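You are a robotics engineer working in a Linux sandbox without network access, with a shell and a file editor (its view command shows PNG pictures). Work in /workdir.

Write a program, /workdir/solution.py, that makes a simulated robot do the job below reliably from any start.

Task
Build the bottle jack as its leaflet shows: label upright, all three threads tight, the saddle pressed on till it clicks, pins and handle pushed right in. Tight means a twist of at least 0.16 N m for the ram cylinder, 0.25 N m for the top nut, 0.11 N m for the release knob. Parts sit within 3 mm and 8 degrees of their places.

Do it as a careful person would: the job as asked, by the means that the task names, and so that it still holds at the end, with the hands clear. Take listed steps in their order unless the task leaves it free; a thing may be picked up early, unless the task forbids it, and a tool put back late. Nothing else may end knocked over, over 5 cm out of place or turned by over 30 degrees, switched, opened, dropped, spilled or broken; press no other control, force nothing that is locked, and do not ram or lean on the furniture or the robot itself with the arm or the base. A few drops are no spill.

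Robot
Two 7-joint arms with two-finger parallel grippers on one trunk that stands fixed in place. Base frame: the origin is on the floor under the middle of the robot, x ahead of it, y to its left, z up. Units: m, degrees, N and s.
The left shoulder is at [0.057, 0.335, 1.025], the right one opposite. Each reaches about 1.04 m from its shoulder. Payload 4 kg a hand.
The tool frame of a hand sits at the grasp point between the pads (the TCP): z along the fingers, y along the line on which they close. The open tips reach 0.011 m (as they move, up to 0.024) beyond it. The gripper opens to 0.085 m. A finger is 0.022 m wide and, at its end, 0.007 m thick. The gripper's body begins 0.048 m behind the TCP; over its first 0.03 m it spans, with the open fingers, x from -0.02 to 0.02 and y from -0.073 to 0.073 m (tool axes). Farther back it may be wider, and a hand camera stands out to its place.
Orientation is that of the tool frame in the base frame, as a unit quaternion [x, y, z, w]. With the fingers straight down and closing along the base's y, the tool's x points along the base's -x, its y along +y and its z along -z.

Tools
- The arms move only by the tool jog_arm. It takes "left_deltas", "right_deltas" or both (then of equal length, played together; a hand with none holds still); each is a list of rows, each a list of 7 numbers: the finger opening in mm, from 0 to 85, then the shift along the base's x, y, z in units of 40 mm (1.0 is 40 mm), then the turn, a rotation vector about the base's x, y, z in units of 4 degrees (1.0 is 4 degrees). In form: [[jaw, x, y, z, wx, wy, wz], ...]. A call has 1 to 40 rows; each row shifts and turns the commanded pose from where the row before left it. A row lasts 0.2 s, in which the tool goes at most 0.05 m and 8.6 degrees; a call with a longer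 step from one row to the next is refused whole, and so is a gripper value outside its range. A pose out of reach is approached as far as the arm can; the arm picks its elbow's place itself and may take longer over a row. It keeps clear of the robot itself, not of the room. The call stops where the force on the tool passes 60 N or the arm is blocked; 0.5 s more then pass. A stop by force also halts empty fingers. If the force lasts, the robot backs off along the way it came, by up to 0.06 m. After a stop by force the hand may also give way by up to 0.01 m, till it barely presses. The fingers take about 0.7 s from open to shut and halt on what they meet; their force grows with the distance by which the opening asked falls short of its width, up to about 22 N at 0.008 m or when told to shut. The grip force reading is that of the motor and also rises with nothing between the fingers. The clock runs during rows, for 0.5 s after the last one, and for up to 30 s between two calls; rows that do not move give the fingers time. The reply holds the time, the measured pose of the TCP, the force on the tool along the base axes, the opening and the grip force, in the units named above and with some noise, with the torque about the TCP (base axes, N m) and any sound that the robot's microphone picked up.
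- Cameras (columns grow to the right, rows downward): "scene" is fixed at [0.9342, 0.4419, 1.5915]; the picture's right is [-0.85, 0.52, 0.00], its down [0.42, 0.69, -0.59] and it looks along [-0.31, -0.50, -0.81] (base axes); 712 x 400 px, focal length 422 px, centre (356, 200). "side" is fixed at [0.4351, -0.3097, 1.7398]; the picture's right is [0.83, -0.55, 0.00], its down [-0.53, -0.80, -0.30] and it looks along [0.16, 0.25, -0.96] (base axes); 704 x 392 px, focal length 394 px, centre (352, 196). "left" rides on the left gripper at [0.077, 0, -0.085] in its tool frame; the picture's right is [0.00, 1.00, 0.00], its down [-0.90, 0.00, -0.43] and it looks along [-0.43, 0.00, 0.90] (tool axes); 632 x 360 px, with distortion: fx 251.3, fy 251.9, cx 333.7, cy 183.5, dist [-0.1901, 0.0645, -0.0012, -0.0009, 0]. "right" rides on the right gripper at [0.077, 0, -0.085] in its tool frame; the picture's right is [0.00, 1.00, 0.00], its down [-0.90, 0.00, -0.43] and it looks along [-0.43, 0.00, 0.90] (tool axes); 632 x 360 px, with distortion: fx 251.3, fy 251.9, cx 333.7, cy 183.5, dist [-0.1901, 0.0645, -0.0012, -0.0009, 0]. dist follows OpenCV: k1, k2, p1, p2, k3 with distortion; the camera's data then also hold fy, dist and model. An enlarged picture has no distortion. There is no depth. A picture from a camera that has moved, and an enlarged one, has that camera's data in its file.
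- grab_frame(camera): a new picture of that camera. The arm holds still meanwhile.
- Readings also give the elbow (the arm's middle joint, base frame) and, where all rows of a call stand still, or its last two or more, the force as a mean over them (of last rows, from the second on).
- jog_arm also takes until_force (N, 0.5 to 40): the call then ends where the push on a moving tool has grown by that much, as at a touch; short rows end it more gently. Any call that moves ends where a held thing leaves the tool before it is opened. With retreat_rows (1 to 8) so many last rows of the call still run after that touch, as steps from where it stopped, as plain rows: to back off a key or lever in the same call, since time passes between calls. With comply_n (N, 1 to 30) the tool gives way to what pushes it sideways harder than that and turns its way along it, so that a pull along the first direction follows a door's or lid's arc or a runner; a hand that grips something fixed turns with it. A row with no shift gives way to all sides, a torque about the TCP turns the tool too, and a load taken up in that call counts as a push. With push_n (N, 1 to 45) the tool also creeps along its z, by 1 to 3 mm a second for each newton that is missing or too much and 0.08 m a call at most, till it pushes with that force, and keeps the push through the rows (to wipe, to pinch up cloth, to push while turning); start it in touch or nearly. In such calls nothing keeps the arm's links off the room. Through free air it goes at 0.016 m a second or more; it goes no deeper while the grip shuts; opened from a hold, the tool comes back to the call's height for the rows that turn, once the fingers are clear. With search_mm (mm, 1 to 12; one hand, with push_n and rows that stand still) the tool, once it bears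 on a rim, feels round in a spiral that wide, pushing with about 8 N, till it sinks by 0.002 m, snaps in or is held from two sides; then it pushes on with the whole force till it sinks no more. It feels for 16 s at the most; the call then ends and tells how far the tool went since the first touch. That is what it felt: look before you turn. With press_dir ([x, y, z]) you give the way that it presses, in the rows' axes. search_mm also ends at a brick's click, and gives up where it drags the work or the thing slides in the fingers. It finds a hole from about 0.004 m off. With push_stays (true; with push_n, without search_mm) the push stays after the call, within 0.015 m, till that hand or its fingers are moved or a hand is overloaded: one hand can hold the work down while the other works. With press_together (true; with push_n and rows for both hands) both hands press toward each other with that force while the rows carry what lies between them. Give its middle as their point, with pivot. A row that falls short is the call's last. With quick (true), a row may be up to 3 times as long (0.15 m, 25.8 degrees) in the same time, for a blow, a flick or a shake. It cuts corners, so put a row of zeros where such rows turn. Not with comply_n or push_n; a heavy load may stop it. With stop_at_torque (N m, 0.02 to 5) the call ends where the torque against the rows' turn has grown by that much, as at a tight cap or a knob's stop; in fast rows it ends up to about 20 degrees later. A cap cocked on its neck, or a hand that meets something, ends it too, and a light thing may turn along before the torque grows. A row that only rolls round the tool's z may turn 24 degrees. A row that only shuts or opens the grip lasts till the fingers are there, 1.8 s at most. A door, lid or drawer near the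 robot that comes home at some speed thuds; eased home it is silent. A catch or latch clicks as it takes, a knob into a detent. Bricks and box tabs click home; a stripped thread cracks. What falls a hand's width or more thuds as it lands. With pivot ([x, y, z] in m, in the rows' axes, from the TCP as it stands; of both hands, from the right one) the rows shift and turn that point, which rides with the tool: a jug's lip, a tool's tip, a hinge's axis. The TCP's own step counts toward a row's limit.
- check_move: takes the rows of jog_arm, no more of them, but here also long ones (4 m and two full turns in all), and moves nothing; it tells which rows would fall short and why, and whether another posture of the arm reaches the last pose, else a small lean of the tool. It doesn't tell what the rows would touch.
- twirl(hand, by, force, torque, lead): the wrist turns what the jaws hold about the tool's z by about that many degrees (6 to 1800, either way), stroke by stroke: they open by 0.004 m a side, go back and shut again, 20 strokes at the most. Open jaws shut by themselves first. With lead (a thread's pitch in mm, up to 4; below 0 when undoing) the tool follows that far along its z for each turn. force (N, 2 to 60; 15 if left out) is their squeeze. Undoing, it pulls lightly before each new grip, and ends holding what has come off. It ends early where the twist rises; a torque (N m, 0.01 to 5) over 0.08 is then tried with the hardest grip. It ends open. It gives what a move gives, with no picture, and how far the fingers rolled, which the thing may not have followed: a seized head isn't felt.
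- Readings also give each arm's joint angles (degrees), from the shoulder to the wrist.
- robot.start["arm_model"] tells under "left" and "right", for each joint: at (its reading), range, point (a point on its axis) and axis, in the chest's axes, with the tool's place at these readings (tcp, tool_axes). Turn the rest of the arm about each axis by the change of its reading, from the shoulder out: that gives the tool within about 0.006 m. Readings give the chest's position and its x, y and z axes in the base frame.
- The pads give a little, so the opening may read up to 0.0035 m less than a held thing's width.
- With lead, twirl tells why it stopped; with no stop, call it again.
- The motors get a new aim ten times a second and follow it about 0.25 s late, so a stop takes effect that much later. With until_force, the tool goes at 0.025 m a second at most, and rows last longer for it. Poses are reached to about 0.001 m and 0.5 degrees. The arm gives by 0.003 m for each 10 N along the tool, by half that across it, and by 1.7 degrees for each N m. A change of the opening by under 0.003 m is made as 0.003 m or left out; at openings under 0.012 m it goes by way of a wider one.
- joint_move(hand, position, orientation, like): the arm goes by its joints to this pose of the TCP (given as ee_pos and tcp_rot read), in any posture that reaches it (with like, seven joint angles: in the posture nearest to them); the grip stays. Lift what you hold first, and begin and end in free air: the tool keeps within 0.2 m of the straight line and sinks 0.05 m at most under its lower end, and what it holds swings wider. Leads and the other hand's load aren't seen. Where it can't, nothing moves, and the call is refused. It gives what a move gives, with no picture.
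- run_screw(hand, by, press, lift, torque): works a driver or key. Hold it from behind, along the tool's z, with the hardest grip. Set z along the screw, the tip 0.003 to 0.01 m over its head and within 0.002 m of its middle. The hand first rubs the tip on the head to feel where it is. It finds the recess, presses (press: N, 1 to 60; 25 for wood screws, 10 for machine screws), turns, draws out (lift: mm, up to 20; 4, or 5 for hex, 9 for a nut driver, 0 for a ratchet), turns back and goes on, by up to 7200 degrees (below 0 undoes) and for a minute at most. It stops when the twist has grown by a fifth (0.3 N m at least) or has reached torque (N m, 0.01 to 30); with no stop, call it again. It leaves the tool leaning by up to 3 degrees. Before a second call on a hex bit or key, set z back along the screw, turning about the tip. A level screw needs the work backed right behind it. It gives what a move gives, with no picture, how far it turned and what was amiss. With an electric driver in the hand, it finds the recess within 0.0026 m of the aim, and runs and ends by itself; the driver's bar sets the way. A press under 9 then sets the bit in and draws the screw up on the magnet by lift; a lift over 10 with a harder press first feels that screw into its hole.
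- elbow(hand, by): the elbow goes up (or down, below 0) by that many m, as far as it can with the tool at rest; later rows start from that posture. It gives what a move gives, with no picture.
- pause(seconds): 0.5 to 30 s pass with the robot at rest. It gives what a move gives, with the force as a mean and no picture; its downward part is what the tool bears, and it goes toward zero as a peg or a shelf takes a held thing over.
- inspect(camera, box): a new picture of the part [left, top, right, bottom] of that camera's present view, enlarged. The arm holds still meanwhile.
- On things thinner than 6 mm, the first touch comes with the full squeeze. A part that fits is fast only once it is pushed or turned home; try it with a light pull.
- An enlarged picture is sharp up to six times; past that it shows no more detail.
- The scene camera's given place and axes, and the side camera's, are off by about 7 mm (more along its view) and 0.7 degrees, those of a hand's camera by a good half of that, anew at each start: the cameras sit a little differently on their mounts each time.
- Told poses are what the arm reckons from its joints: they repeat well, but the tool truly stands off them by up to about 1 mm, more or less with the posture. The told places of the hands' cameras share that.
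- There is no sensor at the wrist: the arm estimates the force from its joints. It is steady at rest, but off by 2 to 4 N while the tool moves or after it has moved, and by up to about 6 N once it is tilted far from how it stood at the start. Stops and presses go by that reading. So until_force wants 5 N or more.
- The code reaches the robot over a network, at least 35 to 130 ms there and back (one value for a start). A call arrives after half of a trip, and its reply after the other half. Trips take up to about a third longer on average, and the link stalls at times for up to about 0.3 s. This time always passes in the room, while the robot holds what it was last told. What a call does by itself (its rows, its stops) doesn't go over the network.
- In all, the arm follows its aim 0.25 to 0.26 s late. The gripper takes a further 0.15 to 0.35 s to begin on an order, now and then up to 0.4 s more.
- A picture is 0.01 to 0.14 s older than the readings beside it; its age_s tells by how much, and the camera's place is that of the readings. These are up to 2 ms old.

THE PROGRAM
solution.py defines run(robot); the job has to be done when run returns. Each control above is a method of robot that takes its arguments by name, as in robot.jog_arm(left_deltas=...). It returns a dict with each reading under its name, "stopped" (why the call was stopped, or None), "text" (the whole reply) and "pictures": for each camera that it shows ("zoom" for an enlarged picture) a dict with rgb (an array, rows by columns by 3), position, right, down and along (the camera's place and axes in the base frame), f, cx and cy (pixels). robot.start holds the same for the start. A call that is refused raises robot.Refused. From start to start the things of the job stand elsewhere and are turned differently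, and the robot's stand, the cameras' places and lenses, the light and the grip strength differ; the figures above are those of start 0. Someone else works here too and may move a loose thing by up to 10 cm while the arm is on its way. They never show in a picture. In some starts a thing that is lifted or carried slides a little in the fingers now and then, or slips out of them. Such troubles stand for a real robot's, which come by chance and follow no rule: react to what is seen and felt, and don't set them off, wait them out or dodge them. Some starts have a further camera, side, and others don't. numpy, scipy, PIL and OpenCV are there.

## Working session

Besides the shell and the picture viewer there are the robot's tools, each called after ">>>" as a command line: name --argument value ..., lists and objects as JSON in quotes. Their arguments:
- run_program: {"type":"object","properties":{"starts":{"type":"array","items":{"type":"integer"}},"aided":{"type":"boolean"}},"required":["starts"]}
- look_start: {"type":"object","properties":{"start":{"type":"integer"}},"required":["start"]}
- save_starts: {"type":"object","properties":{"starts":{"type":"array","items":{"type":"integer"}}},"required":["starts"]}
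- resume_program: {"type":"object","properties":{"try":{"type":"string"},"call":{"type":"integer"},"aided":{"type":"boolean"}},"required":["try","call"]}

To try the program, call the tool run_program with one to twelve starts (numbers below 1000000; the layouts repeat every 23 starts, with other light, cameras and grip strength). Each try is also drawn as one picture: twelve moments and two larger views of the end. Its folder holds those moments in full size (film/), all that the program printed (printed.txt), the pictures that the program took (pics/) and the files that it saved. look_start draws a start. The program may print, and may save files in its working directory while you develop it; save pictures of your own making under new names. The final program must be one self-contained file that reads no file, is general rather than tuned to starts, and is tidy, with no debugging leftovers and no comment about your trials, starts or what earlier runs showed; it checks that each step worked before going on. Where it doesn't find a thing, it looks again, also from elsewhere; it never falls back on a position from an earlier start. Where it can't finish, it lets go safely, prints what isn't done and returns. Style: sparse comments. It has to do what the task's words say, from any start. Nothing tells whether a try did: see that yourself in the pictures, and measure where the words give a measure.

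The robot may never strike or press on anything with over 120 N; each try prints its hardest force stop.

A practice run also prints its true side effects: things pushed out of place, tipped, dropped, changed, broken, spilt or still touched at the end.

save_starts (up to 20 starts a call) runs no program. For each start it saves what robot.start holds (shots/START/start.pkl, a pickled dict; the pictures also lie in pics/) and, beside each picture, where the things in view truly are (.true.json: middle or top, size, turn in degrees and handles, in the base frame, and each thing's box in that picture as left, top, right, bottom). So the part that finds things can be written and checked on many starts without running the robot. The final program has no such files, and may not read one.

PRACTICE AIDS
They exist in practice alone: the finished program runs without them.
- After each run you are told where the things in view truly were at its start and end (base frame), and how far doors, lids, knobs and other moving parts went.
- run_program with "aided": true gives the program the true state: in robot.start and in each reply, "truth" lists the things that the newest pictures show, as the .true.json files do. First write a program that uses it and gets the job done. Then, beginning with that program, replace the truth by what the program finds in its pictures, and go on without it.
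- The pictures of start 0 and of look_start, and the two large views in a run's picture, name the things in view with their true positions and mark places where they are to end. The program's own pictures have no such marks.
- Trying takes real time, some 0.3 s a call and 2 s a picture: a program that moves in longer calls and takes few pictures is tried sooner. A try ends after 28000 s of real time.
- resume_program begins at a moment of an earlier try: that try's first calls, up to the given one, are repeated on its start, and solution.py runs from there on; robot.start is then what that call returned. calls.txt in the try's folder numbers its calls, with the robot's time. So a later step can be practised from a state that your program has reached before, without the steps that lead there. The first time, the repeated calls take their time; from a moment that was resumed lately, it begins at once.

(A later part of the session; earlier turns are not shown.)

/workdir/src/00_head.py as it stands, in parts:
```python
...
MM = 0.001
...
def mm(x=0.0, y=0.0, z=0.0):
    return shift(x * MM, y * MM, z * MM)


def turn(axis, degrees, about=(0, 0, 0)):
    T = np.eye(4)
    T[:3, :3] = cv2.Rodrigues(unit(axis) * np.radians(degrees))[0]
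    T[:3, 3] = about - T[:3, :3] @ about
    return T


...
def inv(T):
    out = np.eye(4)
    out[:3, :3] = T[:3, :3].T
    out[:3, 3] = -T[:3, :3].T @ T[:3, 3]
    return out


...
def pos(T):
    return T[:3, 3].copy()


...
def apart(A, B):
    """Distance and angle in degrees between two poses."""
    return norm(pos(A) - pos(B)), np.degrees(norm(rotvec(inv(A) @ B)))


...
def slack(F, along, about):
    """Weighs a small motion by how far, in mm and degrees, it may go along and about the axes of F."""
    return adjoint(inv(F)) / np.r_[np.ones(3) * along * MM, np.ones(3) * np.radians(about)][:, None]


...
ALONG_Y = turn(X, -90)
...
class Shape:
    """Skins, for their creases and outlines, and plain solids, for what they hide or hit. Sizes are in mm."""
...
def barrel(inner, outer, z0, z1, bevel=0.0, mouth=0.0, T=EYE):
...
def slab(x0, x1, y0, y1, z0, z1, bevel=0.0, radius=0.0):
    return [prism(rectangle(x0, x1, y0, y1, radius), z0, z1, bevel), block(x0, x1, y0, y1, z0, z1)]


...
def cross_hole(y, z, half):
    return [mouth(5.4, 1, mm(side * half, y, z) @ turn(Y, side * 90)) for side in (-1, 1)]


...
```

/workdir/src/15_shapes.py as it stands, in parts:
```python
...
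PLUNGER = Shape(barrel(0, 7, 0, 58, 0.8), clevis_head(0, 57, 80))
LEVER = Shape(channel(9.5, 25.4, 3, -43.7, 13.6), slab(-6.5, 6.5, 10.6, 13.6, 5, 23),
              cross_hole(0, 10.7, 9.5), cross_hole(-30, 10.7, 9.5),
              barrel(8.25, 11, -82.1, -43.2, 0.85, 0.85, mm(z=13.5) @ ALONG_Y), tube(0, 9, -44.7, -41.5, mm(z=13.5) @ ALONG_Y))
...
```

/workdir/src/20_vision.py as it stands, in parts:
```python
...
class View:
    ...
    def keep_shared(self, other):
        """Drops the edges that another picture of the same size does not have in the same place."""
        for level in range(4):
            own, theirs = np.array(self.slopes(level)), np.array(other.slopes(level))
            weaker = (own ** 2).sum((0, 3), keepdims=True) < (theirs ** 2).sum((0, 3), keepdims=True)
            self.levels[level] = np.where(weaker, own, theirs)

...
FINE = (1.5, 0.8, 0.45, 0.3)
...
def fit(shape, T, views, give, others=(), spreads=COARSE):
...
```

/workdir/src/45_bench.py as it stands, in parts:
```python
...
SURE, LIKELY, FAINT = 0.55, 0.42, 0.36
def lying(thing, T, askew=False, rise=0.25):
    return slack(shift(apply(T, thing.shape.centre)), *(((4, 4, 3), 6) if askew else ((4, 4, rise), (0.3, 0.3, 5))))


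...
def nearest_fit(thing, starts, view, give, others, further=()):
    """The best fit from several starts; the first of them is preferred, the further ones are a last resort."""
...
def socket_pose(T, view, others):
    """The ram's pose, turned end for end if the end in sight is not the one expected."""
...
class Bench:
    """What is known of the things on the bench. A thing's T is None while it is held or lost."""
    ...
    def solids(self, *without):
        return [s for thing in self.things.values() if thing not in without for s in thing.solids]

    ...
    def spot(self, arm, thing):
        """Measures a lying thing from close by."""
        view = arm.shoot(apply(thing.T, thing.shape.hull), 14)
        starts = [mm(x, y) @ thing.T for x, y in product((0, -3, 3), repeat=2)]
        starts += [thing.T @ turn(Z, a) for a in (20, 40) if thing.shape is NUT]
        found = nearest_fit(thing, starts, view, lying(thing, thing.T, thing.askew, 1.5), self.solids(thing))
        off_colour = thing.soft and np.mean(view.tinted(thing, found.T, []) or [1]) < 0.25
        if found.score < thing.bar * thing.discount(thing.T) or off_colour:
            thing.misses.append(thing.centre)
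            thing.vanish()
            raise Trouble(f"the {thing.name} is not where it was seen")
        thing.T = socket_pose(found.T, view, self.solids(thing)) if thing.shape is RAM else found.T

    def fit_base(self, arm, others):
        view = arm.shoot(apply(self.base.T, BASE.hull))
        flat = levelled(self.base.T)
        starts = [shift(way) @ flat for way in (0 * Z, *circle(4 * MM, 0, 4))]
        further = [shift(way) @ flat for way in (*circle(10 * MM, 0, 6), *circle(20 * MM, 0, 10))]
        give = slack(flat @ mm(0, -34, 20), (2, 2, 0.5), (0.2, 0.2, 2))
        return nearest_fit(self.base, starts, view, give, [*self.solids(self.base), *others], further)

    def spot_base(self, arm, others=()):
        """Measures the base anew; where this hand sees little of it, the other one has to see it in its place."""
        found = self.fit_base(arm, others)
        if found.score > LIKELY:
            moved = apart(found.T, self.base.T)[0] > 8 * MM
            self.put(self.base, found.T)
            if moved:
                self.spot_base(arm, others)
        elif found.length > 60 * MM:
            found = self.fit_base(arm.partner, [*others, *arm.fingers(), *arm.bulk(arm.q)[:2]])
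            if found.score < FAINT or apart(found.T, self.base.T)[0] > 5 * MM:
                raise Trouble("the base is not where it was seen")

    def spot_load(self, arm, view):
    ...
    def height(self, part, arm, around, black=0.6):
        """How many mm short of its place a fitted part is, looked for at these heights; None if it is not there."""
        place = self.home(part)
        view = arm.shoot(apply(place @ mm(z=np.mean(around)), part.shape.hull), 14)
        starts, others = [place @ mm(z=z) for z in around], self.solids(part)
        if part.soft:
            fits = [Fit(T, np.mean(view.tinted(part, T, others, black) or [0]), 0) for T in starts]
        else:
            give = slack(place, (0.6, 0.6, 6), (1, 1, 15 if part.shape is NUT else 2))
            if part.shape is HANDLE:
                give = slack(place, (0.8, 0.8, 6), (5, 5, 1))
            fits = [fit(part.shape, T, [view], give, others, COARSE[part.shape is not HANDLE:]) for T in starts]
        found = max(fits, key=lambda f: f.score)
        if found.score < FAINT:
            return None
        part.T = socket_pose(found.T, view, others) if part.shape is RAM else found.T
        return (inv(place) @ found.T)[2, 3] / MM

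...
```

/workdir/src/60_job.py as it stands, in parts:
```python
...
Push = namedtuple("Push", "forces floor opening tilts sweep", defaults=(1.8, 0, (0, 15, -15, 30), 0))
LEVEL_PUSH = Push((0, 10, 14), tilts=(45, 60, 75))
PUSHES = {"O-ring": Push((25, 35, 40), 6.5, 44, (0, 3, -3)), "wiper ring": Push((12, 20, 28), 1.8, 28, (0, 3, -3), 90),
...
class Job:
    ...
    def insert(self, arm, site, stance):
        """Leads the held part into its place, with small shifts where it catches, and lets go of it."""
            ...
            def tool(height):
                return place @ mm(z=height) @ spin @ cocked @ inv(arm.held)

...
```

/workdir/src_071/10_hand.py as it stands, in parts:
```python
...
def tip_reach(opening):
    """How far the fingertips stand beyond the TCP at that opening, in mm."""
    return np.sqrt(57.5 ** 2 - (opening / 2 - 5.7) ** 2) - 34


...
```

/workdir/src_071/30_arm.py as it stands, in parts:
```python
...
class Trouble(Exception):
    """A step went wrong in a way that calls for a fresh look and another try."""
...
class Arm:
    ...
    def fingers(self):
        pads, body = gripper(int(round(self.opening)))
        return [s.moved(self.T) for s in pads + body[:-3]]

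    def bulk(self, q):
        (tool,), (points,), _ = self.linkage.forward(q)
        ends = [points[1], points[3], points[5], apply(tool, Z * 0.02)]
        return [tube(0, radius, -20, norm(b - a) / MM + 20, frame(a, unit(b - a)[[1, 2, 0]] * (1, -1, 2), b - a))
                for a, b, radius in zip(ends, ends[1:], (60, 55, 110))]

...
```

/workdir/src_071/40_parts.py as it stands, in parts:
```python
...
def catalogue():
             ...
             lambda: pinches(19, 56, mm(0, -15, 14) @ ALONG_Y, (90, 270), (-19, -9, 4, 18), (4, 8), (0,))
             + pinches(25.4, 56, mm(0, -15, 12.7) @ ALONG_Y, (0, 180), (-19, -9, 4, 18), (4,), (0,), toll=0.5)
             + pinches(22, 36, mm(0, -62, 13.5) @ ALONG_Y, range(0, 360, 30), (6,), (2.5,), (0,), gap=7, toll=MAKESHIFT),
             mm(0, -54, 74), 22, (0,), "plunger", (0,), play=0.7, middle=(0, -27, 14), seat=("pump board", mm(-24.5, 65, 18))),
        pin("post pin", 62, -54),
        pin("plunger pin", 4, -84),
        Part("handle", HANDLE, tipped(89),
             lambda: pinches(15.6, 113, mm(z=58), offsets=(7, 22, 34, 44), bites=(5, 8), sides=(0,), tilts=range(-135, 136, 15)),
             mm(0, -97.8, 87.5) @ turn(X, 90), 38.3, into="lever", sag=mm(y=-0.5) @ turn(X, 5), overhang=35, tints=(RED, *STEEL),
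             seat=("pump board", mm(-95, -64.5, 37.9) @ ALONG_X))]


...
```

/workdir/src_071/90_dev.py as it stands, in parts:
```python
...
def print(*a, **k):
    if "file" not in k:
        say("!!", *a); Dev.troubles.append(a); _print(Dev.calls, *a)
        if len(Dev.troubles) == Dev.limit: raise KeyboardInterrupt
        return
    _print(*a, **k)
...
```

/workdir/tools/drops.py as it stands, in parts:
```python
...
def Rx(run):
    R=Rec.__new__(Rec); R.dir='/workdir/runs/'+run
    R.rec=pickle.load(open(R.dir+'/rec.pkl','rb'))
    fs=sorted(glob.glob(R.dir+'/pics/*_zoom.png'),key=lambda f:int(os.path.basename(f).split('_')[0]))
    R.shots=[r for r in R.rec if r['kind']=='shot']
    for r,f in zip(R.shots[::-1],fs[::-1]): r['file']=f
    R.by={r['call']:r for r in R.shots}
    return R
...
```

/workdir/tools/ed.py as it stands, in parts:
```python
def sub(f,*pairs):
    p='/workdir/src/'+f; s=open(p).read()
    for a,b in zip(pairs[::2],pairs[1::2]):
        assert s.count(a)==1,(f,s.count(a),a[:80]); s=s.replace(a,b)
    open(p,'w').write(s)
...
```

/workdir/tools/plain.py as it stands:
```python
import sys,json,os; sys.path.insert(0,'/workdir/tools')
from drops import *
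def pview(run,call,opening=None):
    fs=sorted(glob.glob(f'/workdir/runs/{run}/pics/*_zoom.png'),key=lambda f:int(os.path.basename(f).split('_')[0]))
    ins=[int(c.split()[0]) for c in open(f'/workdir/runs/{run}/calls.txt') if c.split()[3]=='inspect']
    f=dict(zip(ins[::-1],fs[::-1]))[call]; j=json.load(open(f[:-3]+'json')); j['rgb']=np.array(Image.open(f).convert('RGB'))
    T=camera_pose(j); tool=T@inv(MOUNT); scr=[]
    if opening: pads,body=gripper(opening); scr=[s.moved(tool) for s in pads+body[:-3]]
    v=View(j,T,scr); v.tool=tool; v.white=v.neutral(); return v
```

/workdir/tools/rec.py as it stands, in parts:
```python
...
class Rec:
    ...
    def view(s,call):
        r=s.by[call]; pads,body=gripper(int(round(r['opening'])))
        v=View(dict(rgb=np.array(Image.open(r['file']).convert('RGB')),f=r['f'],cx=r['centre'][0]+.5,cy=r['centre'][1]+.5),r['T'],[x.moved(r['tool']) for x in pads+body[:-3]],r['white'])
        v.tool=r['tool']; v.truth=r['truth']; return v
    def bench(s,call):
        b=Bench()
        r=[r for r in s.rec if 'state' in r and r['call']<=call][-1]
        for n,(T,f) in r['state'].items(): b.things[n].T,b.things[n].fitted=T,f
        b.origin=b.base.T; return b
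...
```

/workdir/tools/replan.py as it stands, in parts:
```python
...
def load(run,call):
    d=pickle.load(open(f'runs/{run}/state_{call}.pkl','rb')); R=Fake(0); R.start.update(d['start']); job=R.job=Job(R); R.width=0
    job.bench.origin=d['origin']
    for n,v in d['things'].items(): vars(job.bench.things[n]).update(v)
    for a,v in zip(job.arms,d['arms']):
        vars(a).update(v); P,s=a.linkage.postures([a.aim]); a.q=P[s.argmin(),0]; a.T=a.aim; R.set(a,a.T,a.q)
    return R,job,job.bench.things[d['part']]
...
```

View /tmp/m.png

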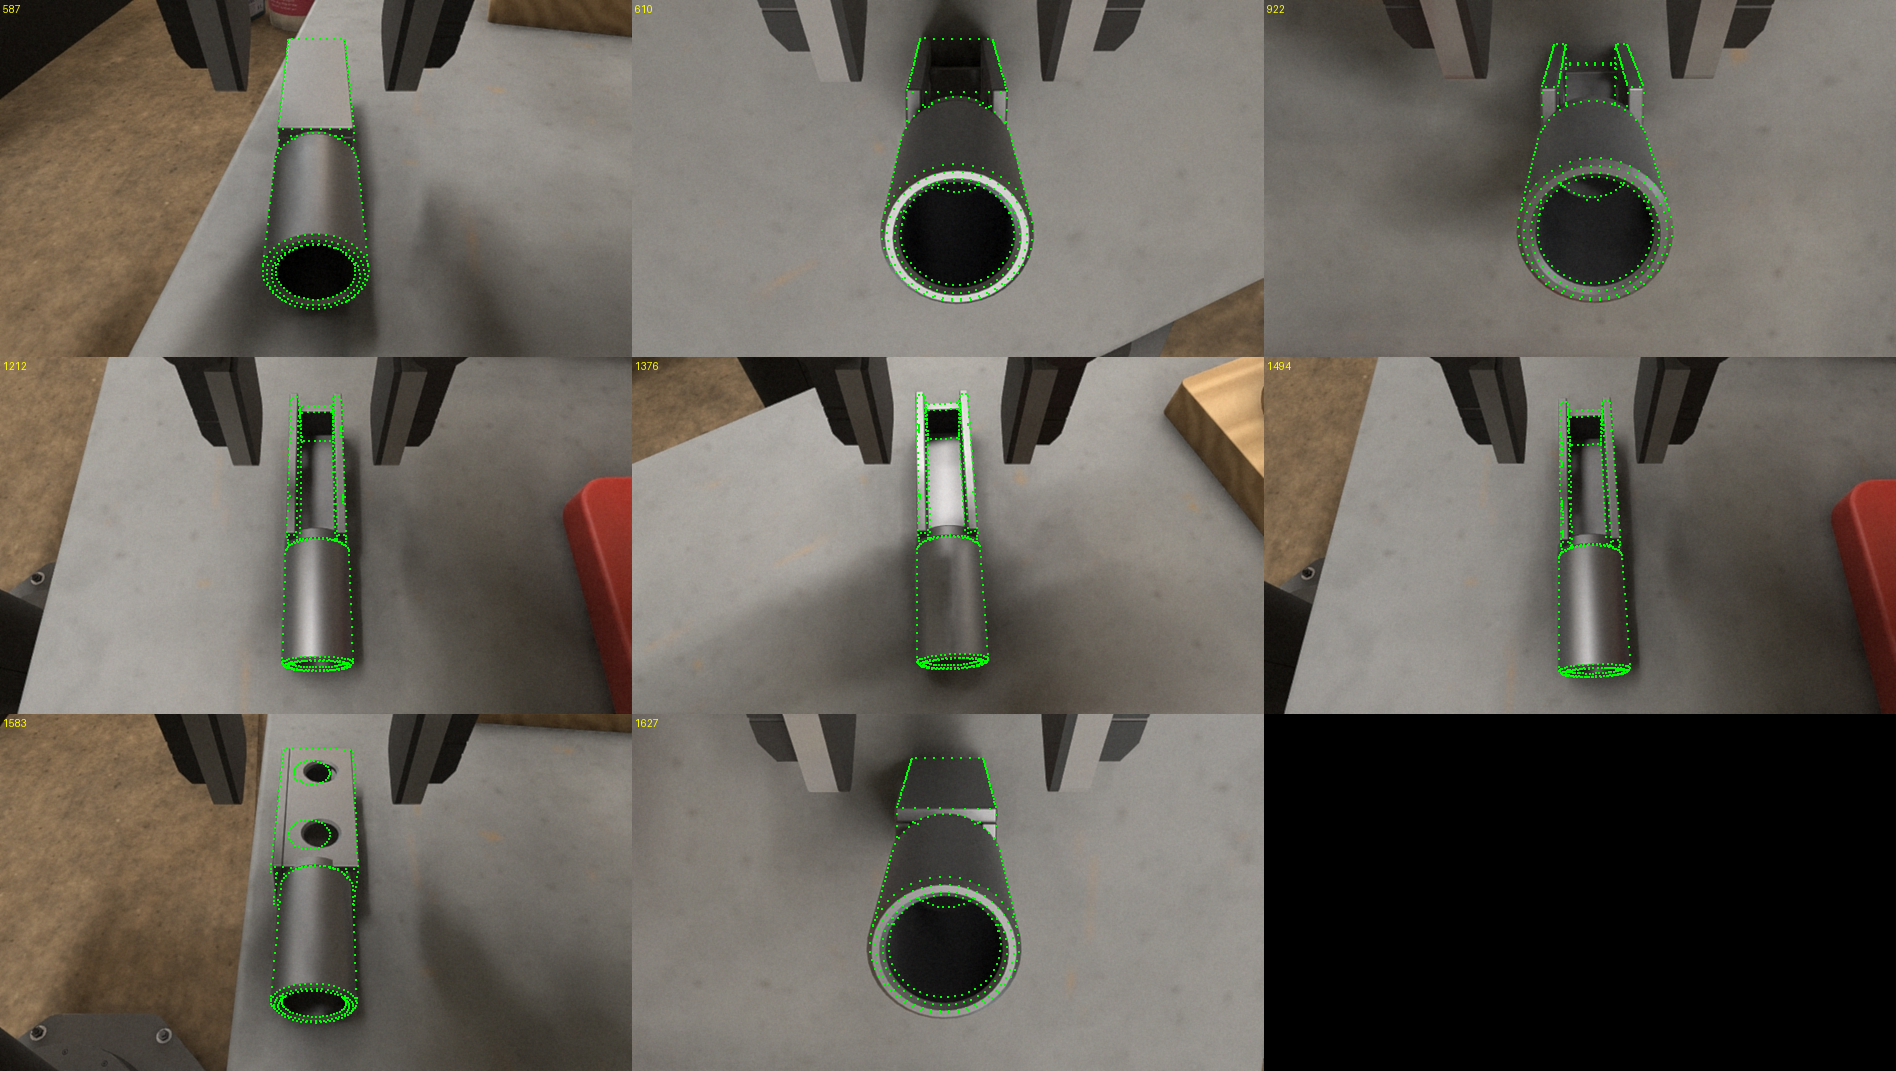

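```bash
cd /workdir && export OMP_NUM_THREADS=1 OPENBLAS_NUM_THREADS=1; sed -i 's/slab(-6.5, 6.5, 10.6, 13.6, 5, 23)/slab(-6.5, 6.5, 10.6, 13.6, 6, 23)/' src/15_shapes.py; cat > /tmp/t.py <<'EOF'
import sys; sys.path.insert(0,'tools')
from plain import *
OLD=Shape(slab(-9.5, 9.5, -43.7, 13.6, 0, 25.4, 0.3), cross_hole(0, 10.7, 9.5), cross_hole(-30, 10.7, 9.5), barrel(8.25, 11, -82.1, -43.2, 0.85, 0.85, mm(z=13.5) @ ALONG_Y))
b=Bench(); p=b.things['lever']
def both(v,T,oth):
    fs=[fit(LEVER,t,[v],lying(p,t,False,1.5),oth) for t in (T,T@turn(Y,180,LEVER.centre))]
    return ' '.join(f"{f.score:.2f}/{f.length*1000:.0f}" for f in fs)+f"  d{fs[0].score-fs[1].score:+.2f} ev{(fs[0].length*(fs[0].score-.3)-fs[1].length*(fs[1].score-.3))*1000:+.0f}",fs[0]
for call,op,T in pickle.load(open('/tmp/lv.pkl','rb')):
    if call in (610,1583): T=T@turn(Y,180,LEVER.centre)
    print(call,both(pview('071_start105',call,op),T,[])[0])
for run in sorted(glob.glob('runs/069_*')+glob.glob('runs/070_*')):
    R=Rx(os.path.basename(run))
    for r in R.rec:
        if r['kind']=='spot' and r['name']=='lever':
            b=R.bench(r['call']); p=b.things['lever']; v=R.view(r['call']+1); o=fit(OLD,p.T,[v],lying(p,p.T,False,1.5),b.solids(p))
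            s,f=both(v,o.T,b.solids(p)); print(run[5:],r['call'],s,f"old {o.score:.2f}",(pos(inv(o.T)@f.T)*1000).round(1),end=' ')
        if r['kind']=='load' and r['name']=='lever':
            v=R.view(r['call']); v.keep_shared(R.view(r['call']-2)); T=v.tool@r['held']; pinch=v.tool@mm(z=tip_reach(19)-7)
            o,f=[fit(s,T,[v],slack(pinch,(0.8,0.3,0.4),(0.4,0.8,0.4)),(),FINE) for s in (OLD,LEVER)]
            print(f"load {o.score:.2f} {f.score:.2f}",(pos(inv(o.T)@f.T)*1000).round(1))
EOF
python3 /tmp/t.py
```

```text
587 0.56/304 0.21/460  d+0.36 ev+123
610 0.59/372 0.62/287  d-0.03 ev+17
922 0.58/358 0.51/290  d+0.07 ev+39
1212 0.30/512 0.29/335  d+0.01 ev+3
1376 0.60/490 0.34/335  d+0.27 ev+136
1494 0.31/558 0.28/359  d+0.02 ev+11
1583 0.43/388 0.38/388  d+0.05 ev+19
1627 0.55/290 0.41/374  d+0.13 ev+29
069_start46 581 0.62/326 0.22/498  d+0.40 ev+145 old 0.64 [ 0.   0.  -0.2] load 0.69 0.63 [-0. -0. -0.]
069_start47 632 0.70/336 0.38/492  d+0.32 ev+93 old 0.70 [ 0.  -0.  -0.1] load 0.72 0.73 [-0.  -0.1 -0.1]
load 0.74 0.73 [-0.  -0.1 -0.1]
load 0.75 0.75 [-0.  -0.1 -0.1]
load 0.73 0.72 [-0.  -0.1 -0.1]
069_start48 492 0.57/328 0.16/512  d+0.41 ev+159 old 0.55 [ 0.   0.  -0.2] load 0.70 0.68 [-0.1 -0.1 -0.1]
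069_start49 565 0.66/330 0.37/494  d+0.29 ev+85 old 0.67 [ 0.  -0.1 -0.1] load 0.70 0.69 [-0.  -0.1 -0.1]
069_start50 541 0.56/327 0.32/491  d+0.24 ev+77 old 0.54 [-0.1 -0.  -0.1] load 0.64 0.62 [-0.  -0.1 -0.1]
load 0.64 0.63 [-0.  -0.1 -0.1]
load 0.61 0.60 [-0.  -0.1 -0.1]
069_start51 661 0.62/334 0.37/490  d+0.25 ev+74 old 0.63 [ 0.1  0.  -0.3] load 0.71 0.68 [-0.  -0.1 -0.1]
069_start52 587 0.65/323 0.34/470  d+0.31 ev+94 old 0.67 [ 0.1  0.1 -0.2] load 0.70 0.66 [-0.  -0.1 -0.1]
069_start53 517 0.73/338 0.33/510  d+0.40 ev+132 old 0.73 [ 0.1 -0.1 -0.1] load 0.61 0.56 [-0.1 -0.2 -0.1]
load 0.61 0.59 [-0.1 -0.1 -0.1]
069_start54 613 0.71/327 0.40/495  d+0.31 ev+86 old 0.75 [ 0.   0.  -0.2] load 0.69 0.68 [-0.  -0.1 -0.1]
069_start55 553 0.59/329 0.17/503  d+0.42 ev+162 old 0.58 [ 0.  -0.1 -0.1] load 0.59 0.59 [-0.  -0.1 -0.1]
load 0.64 0.64 [-0.  -0.1 -0.1]
load 0.61 0.60 [-0.1 -0.1 -0.1]
069_start57 665 0.70/327 0.38/495  d+0.32 ev+92 old 0.71 [ 0.  -0.  -0.1] load 0.76 0.76 [-0.  -0.1 -0.1]
070_start58 655 0.64/331 0.20/510  d+0.44 ev+164 old 0.65 [-0.   0.1 -0.3] load 0.77 0.75 [-0.  -0.1 -0.1]
070_start59 493 0.49/337 0.21/487  d+0.29 ev+110 old 0.52 [ 0.1 -0.  -0.2] load 0.68 0.69 [-0.  -0.1 -0.1]
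070_start60 591 0.65/334 0.21/510  d+0.43 ev+161 old 0.65 [ 0.   0.  -0.2] load 0.69 0.68 [-0.  -0.1 -0.1]
070_start61 494 0.70/334 0.39/512  d+0.31 ev+86 old 0.69 [ 0.1 -0.  -0. ] load 0.72 0.70 [-0.  -0.1 -0.1]
load 0.70 0.69 [-0. -0. -0.]
070_start62 590 0.51/355 0.31/514  d+0.20 ev+71 old 0.51 [-0.1 -0.  -0.1] load 0.70 0.69 [-0.1 -0.1 -0.1]
load 0.71 0.69 [-0.1 -0.1 -0.1]
load 0.69 0.67 [-0.1 -0.1 -0.1]
load 0.68 0.66 [-0.1 -0.1 -0.1]
070_start63 592 0.53/355 0.27/514  d+0.26 ev+96 old 0.54 [-0.1 -0.  -0.2] load 0.67 0.65 [-0.  -0.1 -0.1]
070_start64 590 0.64/411 0.39/528  d+0.25 ev+94 old 0.67 [-0.   0.  -0.1] load 0.59 0.58 [ 0. -0. -0.]
070_start65 482 0.70/327 0.21/513  d+0.48 ev+174 old 0.75 [-0.  -0.  -0.1] load 0.80 0.77 [-0.  -0.1 -0.1]
load 0.79 0.76 [-0.  -0.1 -0.1]
load 0.80 0.77 [-0.  -0.1 -0.1]
070_start66 641 0.69/328 0.38/489  d+0.30 ev+87 old 0.67 [ 0.1  0.  -0.2] load 0.70 0.67 [-0.  -0.1 -0.1]
070_start67 612 0.55/328 0.34/489  d+0.21 ev+62 old 0.52 [0. 0. 0.] load 0.66 0.65 [-0.  -0.1 -0.1]
070_start68 522 0.66/329 0.38/491  d+0.28 ev+79 old 0.65 [ 0.   0.  -0.1] load 0.74 0.72 [-0.  -0.1 -0.1]
070_start79 545 0.59/329 0.31/491  d+0.28 ev+90 old 0.63 [-0.2 -0.  -0.2] load 0.63 0.61 [-0.1 -0.1 -0.1]
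load 0.63 0.61 [-0.1 -0.1 -0.1]
load 0.65 0.63 [-0.1 -0.1 -0.1]
load 0.65 0.63 [-0.  -0.1 -0.1]
```

```bash
cd /workdir && export OMP_NUM_THREADS=1 OPENBLAS_NUM_THREADS=1; cat > /tmp/e.py <<'EOF'
import sys
sys.path.insert(0,'tools')
from ed import *
sub('45_bench.py',
"""        found = nearest_fit(thing, starts, view, lying(thing, thing.T, thing.askew, 1.5), self.solids(thing))
""",
"""        give, others = lying(thing, thing.T, thing.askew, 1.5), self.solids(thing)
        found = nearest_fit(thing, starts, view, give, others)
        if thing.shape is LEVER:
            over = nearest_fit(thing, [T @ turn(Y, 180, LEVER.centre) for T in starts], view, give, others)
            found = max(found, over, key=lambda f: f.length * (f.score - 0.3) + 10 * MM * (f is found))
""",
"""socket_pose(found.T, view, self.solids(thing)) if""", """socket_pose(found.T, view, others) if""",
"""        elif found.length > 60 * MM:
            found = self.fit_base(arm.partner, [*others, *arm.fingers(), *arm.bulk(arm.q)[:2]])
            if found.score < FAINT or apart(found.T, self.base.T)[0] > 5 * MM:
                raise Trouble("the base is not where it was seen")
""",
"""        elif found.length > 60 * MM and not unmoved(found):
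            if not unmoved(self.fit_base(arm.partner, [*others, *arm.fingers(), *arm.bulk(arm.q)[:2]])):
                raise Trouble("the base is not where it was seen")
""",
"""        found = self.fit_base(arm, others)
        if found.score > LIKELY:
""",
"""        def unmoved(found):
            return found.score > 0.33 and apart(found.T, self.base.T)[0] < 5 * MM
        found = self.fit_base(arm, others)
        if found.score > LIKELY:
""")
sub('40_parts.py',"mm(0, -97.8, 87.5) @ turn(X, 90), 38.3,","mm(0, -98.7, 87.5) @ turn(X, 90), 37.4,")
sub('60_job.py',"LEVEL_PUSH = Push((0, 10, 14), tilts=(45, 60, 75))","LEVEL_PUSH = Push((10, 10, 14), 0.8, tilts=(45, 60, 75))")
EOF
python3 /tmp/e.py; cat tools/dropplan.py; grep -H "let go\|stuck" runs/070*/log.txt | grep -A0 "entry 38.3" | cut -c6-100 | head -14
```

```text
import sys,time
sys.path.insert(0,'/workdir/tools')
from drops import *
from replan import load
def mk(k,D):
    run,R,r=D[k]; T,askew=pickle.load(open(f'/tmp/dt/{k}.pkl','rb'))
    if T is None: return None
    calls=sorted(int(f.split('_')[-1][:-4]) for f in glob.glob(f'runs/{run}/state_*.pkl'))
    F,job,_=load(run,calls[1]); b=job.bench; p=b.things[r['name']]
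    if norm(apply(T,p.shape.centre)-r['true']['centre'])>0.01: return None
    for f in b.fixtures: f.T=levelled(f.T)
    if job.beyond_reach(b.base.T)>0: b.base.T=shift(-job.beyond_reach(b.base.T)-0.003)@b.base.T
    for q in b.parts[:b.parts.index(p)]: q.T=b.base.T@q.goal; q.fitted=True
    p.T,p.askew=T,askew
    return F,job,p
if __name__=='__main__':
    D=list(drops())
    for k in map(int,sys.argv[1:]):
        if not D[k][2]['true']: continue
        m=mk(k,D)
        if not m: continue
        F,job,p=m; t0=time.time(); tl=lambda T: round(angle(T[:3,2],-Z))
        try:
            m=job.plan(p); out=f"{'goal' if m.end.target is not None else 'stop'} {m.total:.1f}"
        except Trouble as t: out='NO PLAN'
        print(f"{k} {p.name}{'*'*p.askew} {out} {time.time()-t0:.0f}s",flush=True)
```

```bash
cd /workdir && ls && wc -l src/*.py && diff -r src src_071 | head -150
```

```text
__pycache__
exp
final_071.py
lib0.py
pics
runs
shots
solution.py
src
src_047
src_056
src_057
src_062
src_065
src_066
src_067
src_069
src_070
src_071
start0
tools
   340 src/00_head.py
    70 src/10_hand.py
    41 src/15_shapes.py
   247 src/20_vision.py
   287 src/30_arm.py
   219 src/40_parts.py
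   316 src/45_bench.py
   185 src/50_plan.py
   476 src/60_job.py
   164 src/90_dev.py
  2345 total
diff -r src/00_head.py src_071/00_head.py
326,336d325
< def channel(half, height, wall, y0, y1):
<     """Two cheeks and a roof, open at the bottom."""
<     def section(y, inset):
<         outer, inner = half - inset, half - wall + inset
<         corners = [(outer, height - inset), (outer, inset), (inner, inset), (inner, height - wall + inset)]
<         return [(x, y, z) for x, z in corners] + [(-x, y, z) for x, z in corners[::-1]]
<     skin = loft([section(y0, wall / 2), section(y0, 0), section(y1, 0), section(y1, wall / 2)])
<     cheeks = [block(side * half, side * (half - wall), y0, y1, 0, height) for side in (-1, 1)]
<     return [skin, *cheeks, block(-half, half, y0, y1, height - wall, height)]
< 
< 
diff -r src/15_shapes.py src_071/15_shapes.py
22,24c22,23
< LEVER = Shape(channel(9.5, 25.4, 3, -43.7, 13.6), slab(-6.5, 6.5, 10.6, 13.6, 6, 23),
<               cross_hole(0, 10.7, 9.5), cross_hole(-30, 10.7, 9.5),
<               barrel(8.25, 11, -82.1, -43.2, 0.85, 0.85, mm(z=13.5) @ ALONG_Y), tube(0, 9, -44.7, -41.5, mm(z=13.5) @ ALONG_Y))
---
> LEVER = Shape(slab(-9.5, 9.5, -43.7, 13.6, 0, 25.4, 0.3), cross_hole(0, 10.7, 9.5), cross_hole(-30, 10.7, 9.5),
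>               barrel(8.25, 11, -82.1, -43.2, 0.85, 0.85, mm(z=13.5) @ ALONG_Y))
diff -r src/20_vision.py src_071/20_vision.py
46,47c46
<         signs = {RED: r > 1.6 * g, YELLOW: g > 1.58 * b, TAN: r > 1.45 * b, BLUE: b > 1.35 * r, BLACK: g < black}
<         return np.select(list(signs.values()), list(signs), GREY)
---
>         return np.select([r > 1.6 * g, g > 1.58 * b, r > 1.45 * b, b > 1.35 * r, g < black], [RED, YELLOW, TAN, BLUE, BLACK], GREY)
76,77c75
<             weaker = (own ** 2).sum((0, 3), keepdims=True) < (theirs ** 2).sum((0, 3), keepdims=True)
<             self.levels[level] = np.where(weaker, own, theirs)
---
>             self.levels[level] = np.where((own ** 2).sum((0, 3), keepdims=True) < (theirs ** 2).sum((0, 3), keepdims=True), own, theirs)
210,211c208,209
<         cells = (np.round((uv[:, [k]] - np.outer(view.f / depth, steps)) / 2 ** level) + 1 for k, steps in ((1, xs), (0, ys)))
<         rows, columns = (np.clip(cell, 0, size - 1).astype(int) for cell, size in zip(cells, stack.shape[1:]))
---
>         rows, columns = (np.clip(np.round((uv[:, [k]] - np.outer(view.f / depth, steps)) / 2 ** level) + 1, 0, size - 1).astype(int)
>                          for k, steps, size in zip((1, 0), (xs, ys), stack.shape[1:]))
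229,230c227
<         nearer = 1 - lift / (eye[2] - height)
<         rows, columns = (np.round(((v - e) / nearer + e - v[0]) / step).astype(int) for v, e in zip((x, y), eye))
---
>         rows, columns = (np.round(((v - e) / (1 - lift / (eye[2] - height)) + e - v[0]) / step).astype(int) for v, e in zip((x, y), eye))
diff -r src/40_parts.py src_071/40_parts.py
210c210
<              mm(0, -98.7, 87.5) @ turn(X, 90), 37.4, into="lever", sag=mm(y=-0.5) @ turn(X, 5), overhang=35, tints=(RED, *STEEL),
---
>              mm(0, -97.8, 87.5) @ turn(X, 90), 38.3, into="lever", sag=mm(y=-0.5) @ turn(X, 5), overhang=35, tints=(RED, *STEEL),
diff -r src/45_bench.py src_071/45_bench.py
130c130
<         fits = [self.appraise(thing, T, mosaics, (3, 1.6, 0.9), by_colour, askew) for T in candidates]
---
>         ranked = sorted((self.appraise(thing, T, mosaics, (3, 1.6, 0.9), by_colour, askew) for T in candidates), key=lambda f: -f.score)
132c132
<         for rough in sorted(fits, key=lambda f: -f.score)[:4]:
---
>         for rough in ranked[:4]:
160,161c160
<         found = [T for T in found if abs(self.level(apply(T, thing.shape.centre)) - level) < 3 * MM]
<         return [T for T in found if self.gap(thing, T) > -5 * MM][:8]
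---
>         return [T for T in found if abs(self.level(apply(T, thing.shape.centre)) - level) < 3 * MM and self.gap(thing, T) > -5 * MM][:8]
215,219c214
<         give, others = lying(thing, thing.T, thing.askew, 1.5), self.solids(thing)
<         found = nearest_fit(thing, starts, view, give, others)
<         if thing.shape is LEVER:
<             over = nearest_fit(thing, [T @ turn(Y, 180, LEVER.centre) for T in starts], view, give, others)
<             found = max(found, over, key=lambda f: f.length * (f.score - 0.3) + 10 * MM * (f is found))
---
>         found = nearest_fit(thing, starts, view, lying(thing, thing.T, thing.askew, 1.5), self.solids(thing))
225c220
<         thing.T = socket_pose(found.T, view, others) if thing.shape is RAM else found.T
---
>         thing.T = socket_pose(found.T, view, self.solids(thing)) if thing.shape is RAM else found.T
237,238d231
<         def unmoved(found):
<             return found.score > 0.33 and apart(found.T, self.base.T)[0] < 5 * MM
245,246c238,240
<         elif found.length > 60 * MM and not unmoved(found):
<             if not unmoved(self.fit_base(arm.partner, [*others, *arm.fingers(), *arm.bulk(arm.q)[:2]])):
---
>         elif found.length > 60 * MM:
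>             found = self.fit_base(arm.partner, [*others, *arm.fingers(), *arm.bulk(arm.q)[:2]])
>             if found.score < FAINT or apart(found.T, self.base.T)[0] > 5 * MM:
diff -r src/50_plan.py src_071/50_plan.py
97,98c97
<         hulls = apply(shift(self.out) @ self.T, self.part.shape.hull) + offsets[:, None]
<         free = clearance(hulls, self.solids, 5 * MM).min(1) > 4 * MM
---
>         free = clearance(apply(shift(self.out) @ self.T, self.part.shape.hull) + offsets[:, None], self.solids, 5 * MM).min(1) > 4 * MM
diff -r src/60_job.py src_071/60_job.py
12c12
< LEVEL_PUSH = Push((10, 10, 14), 0.8, tilts=(45, 60, 75))
---
> LEVEL_PUSH = Push((0, 10, 14), tilts=(45, 60, 75))
207,208c207
<             room = gaps(hand_points(round(arm.opening), False), tool(short)[None], bench.obstacles(), MM)[0]
<             if room < -(2.5 + 3 * part.soft) * MM:
---
>             if gaps(hand_points(round(arm.opening), False), tool(short)[None], bench.obstacles(), MM)[0] < -(2.5 + 3 * part.soft) * MM:
343,344c342
<         seen = fit(part.shape, part.T, [view], lying(part, part.T), self.bench.solids(part)).T
<         view.T = shift(pos(part.T) - pos(seen)) @ view.T
---
>         view.T = shift(pos(part.T) - pos(fit(part.shape, part.T, [view], lying(part, part.T), self.bench.solids(part)).T)) @ view.T
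```

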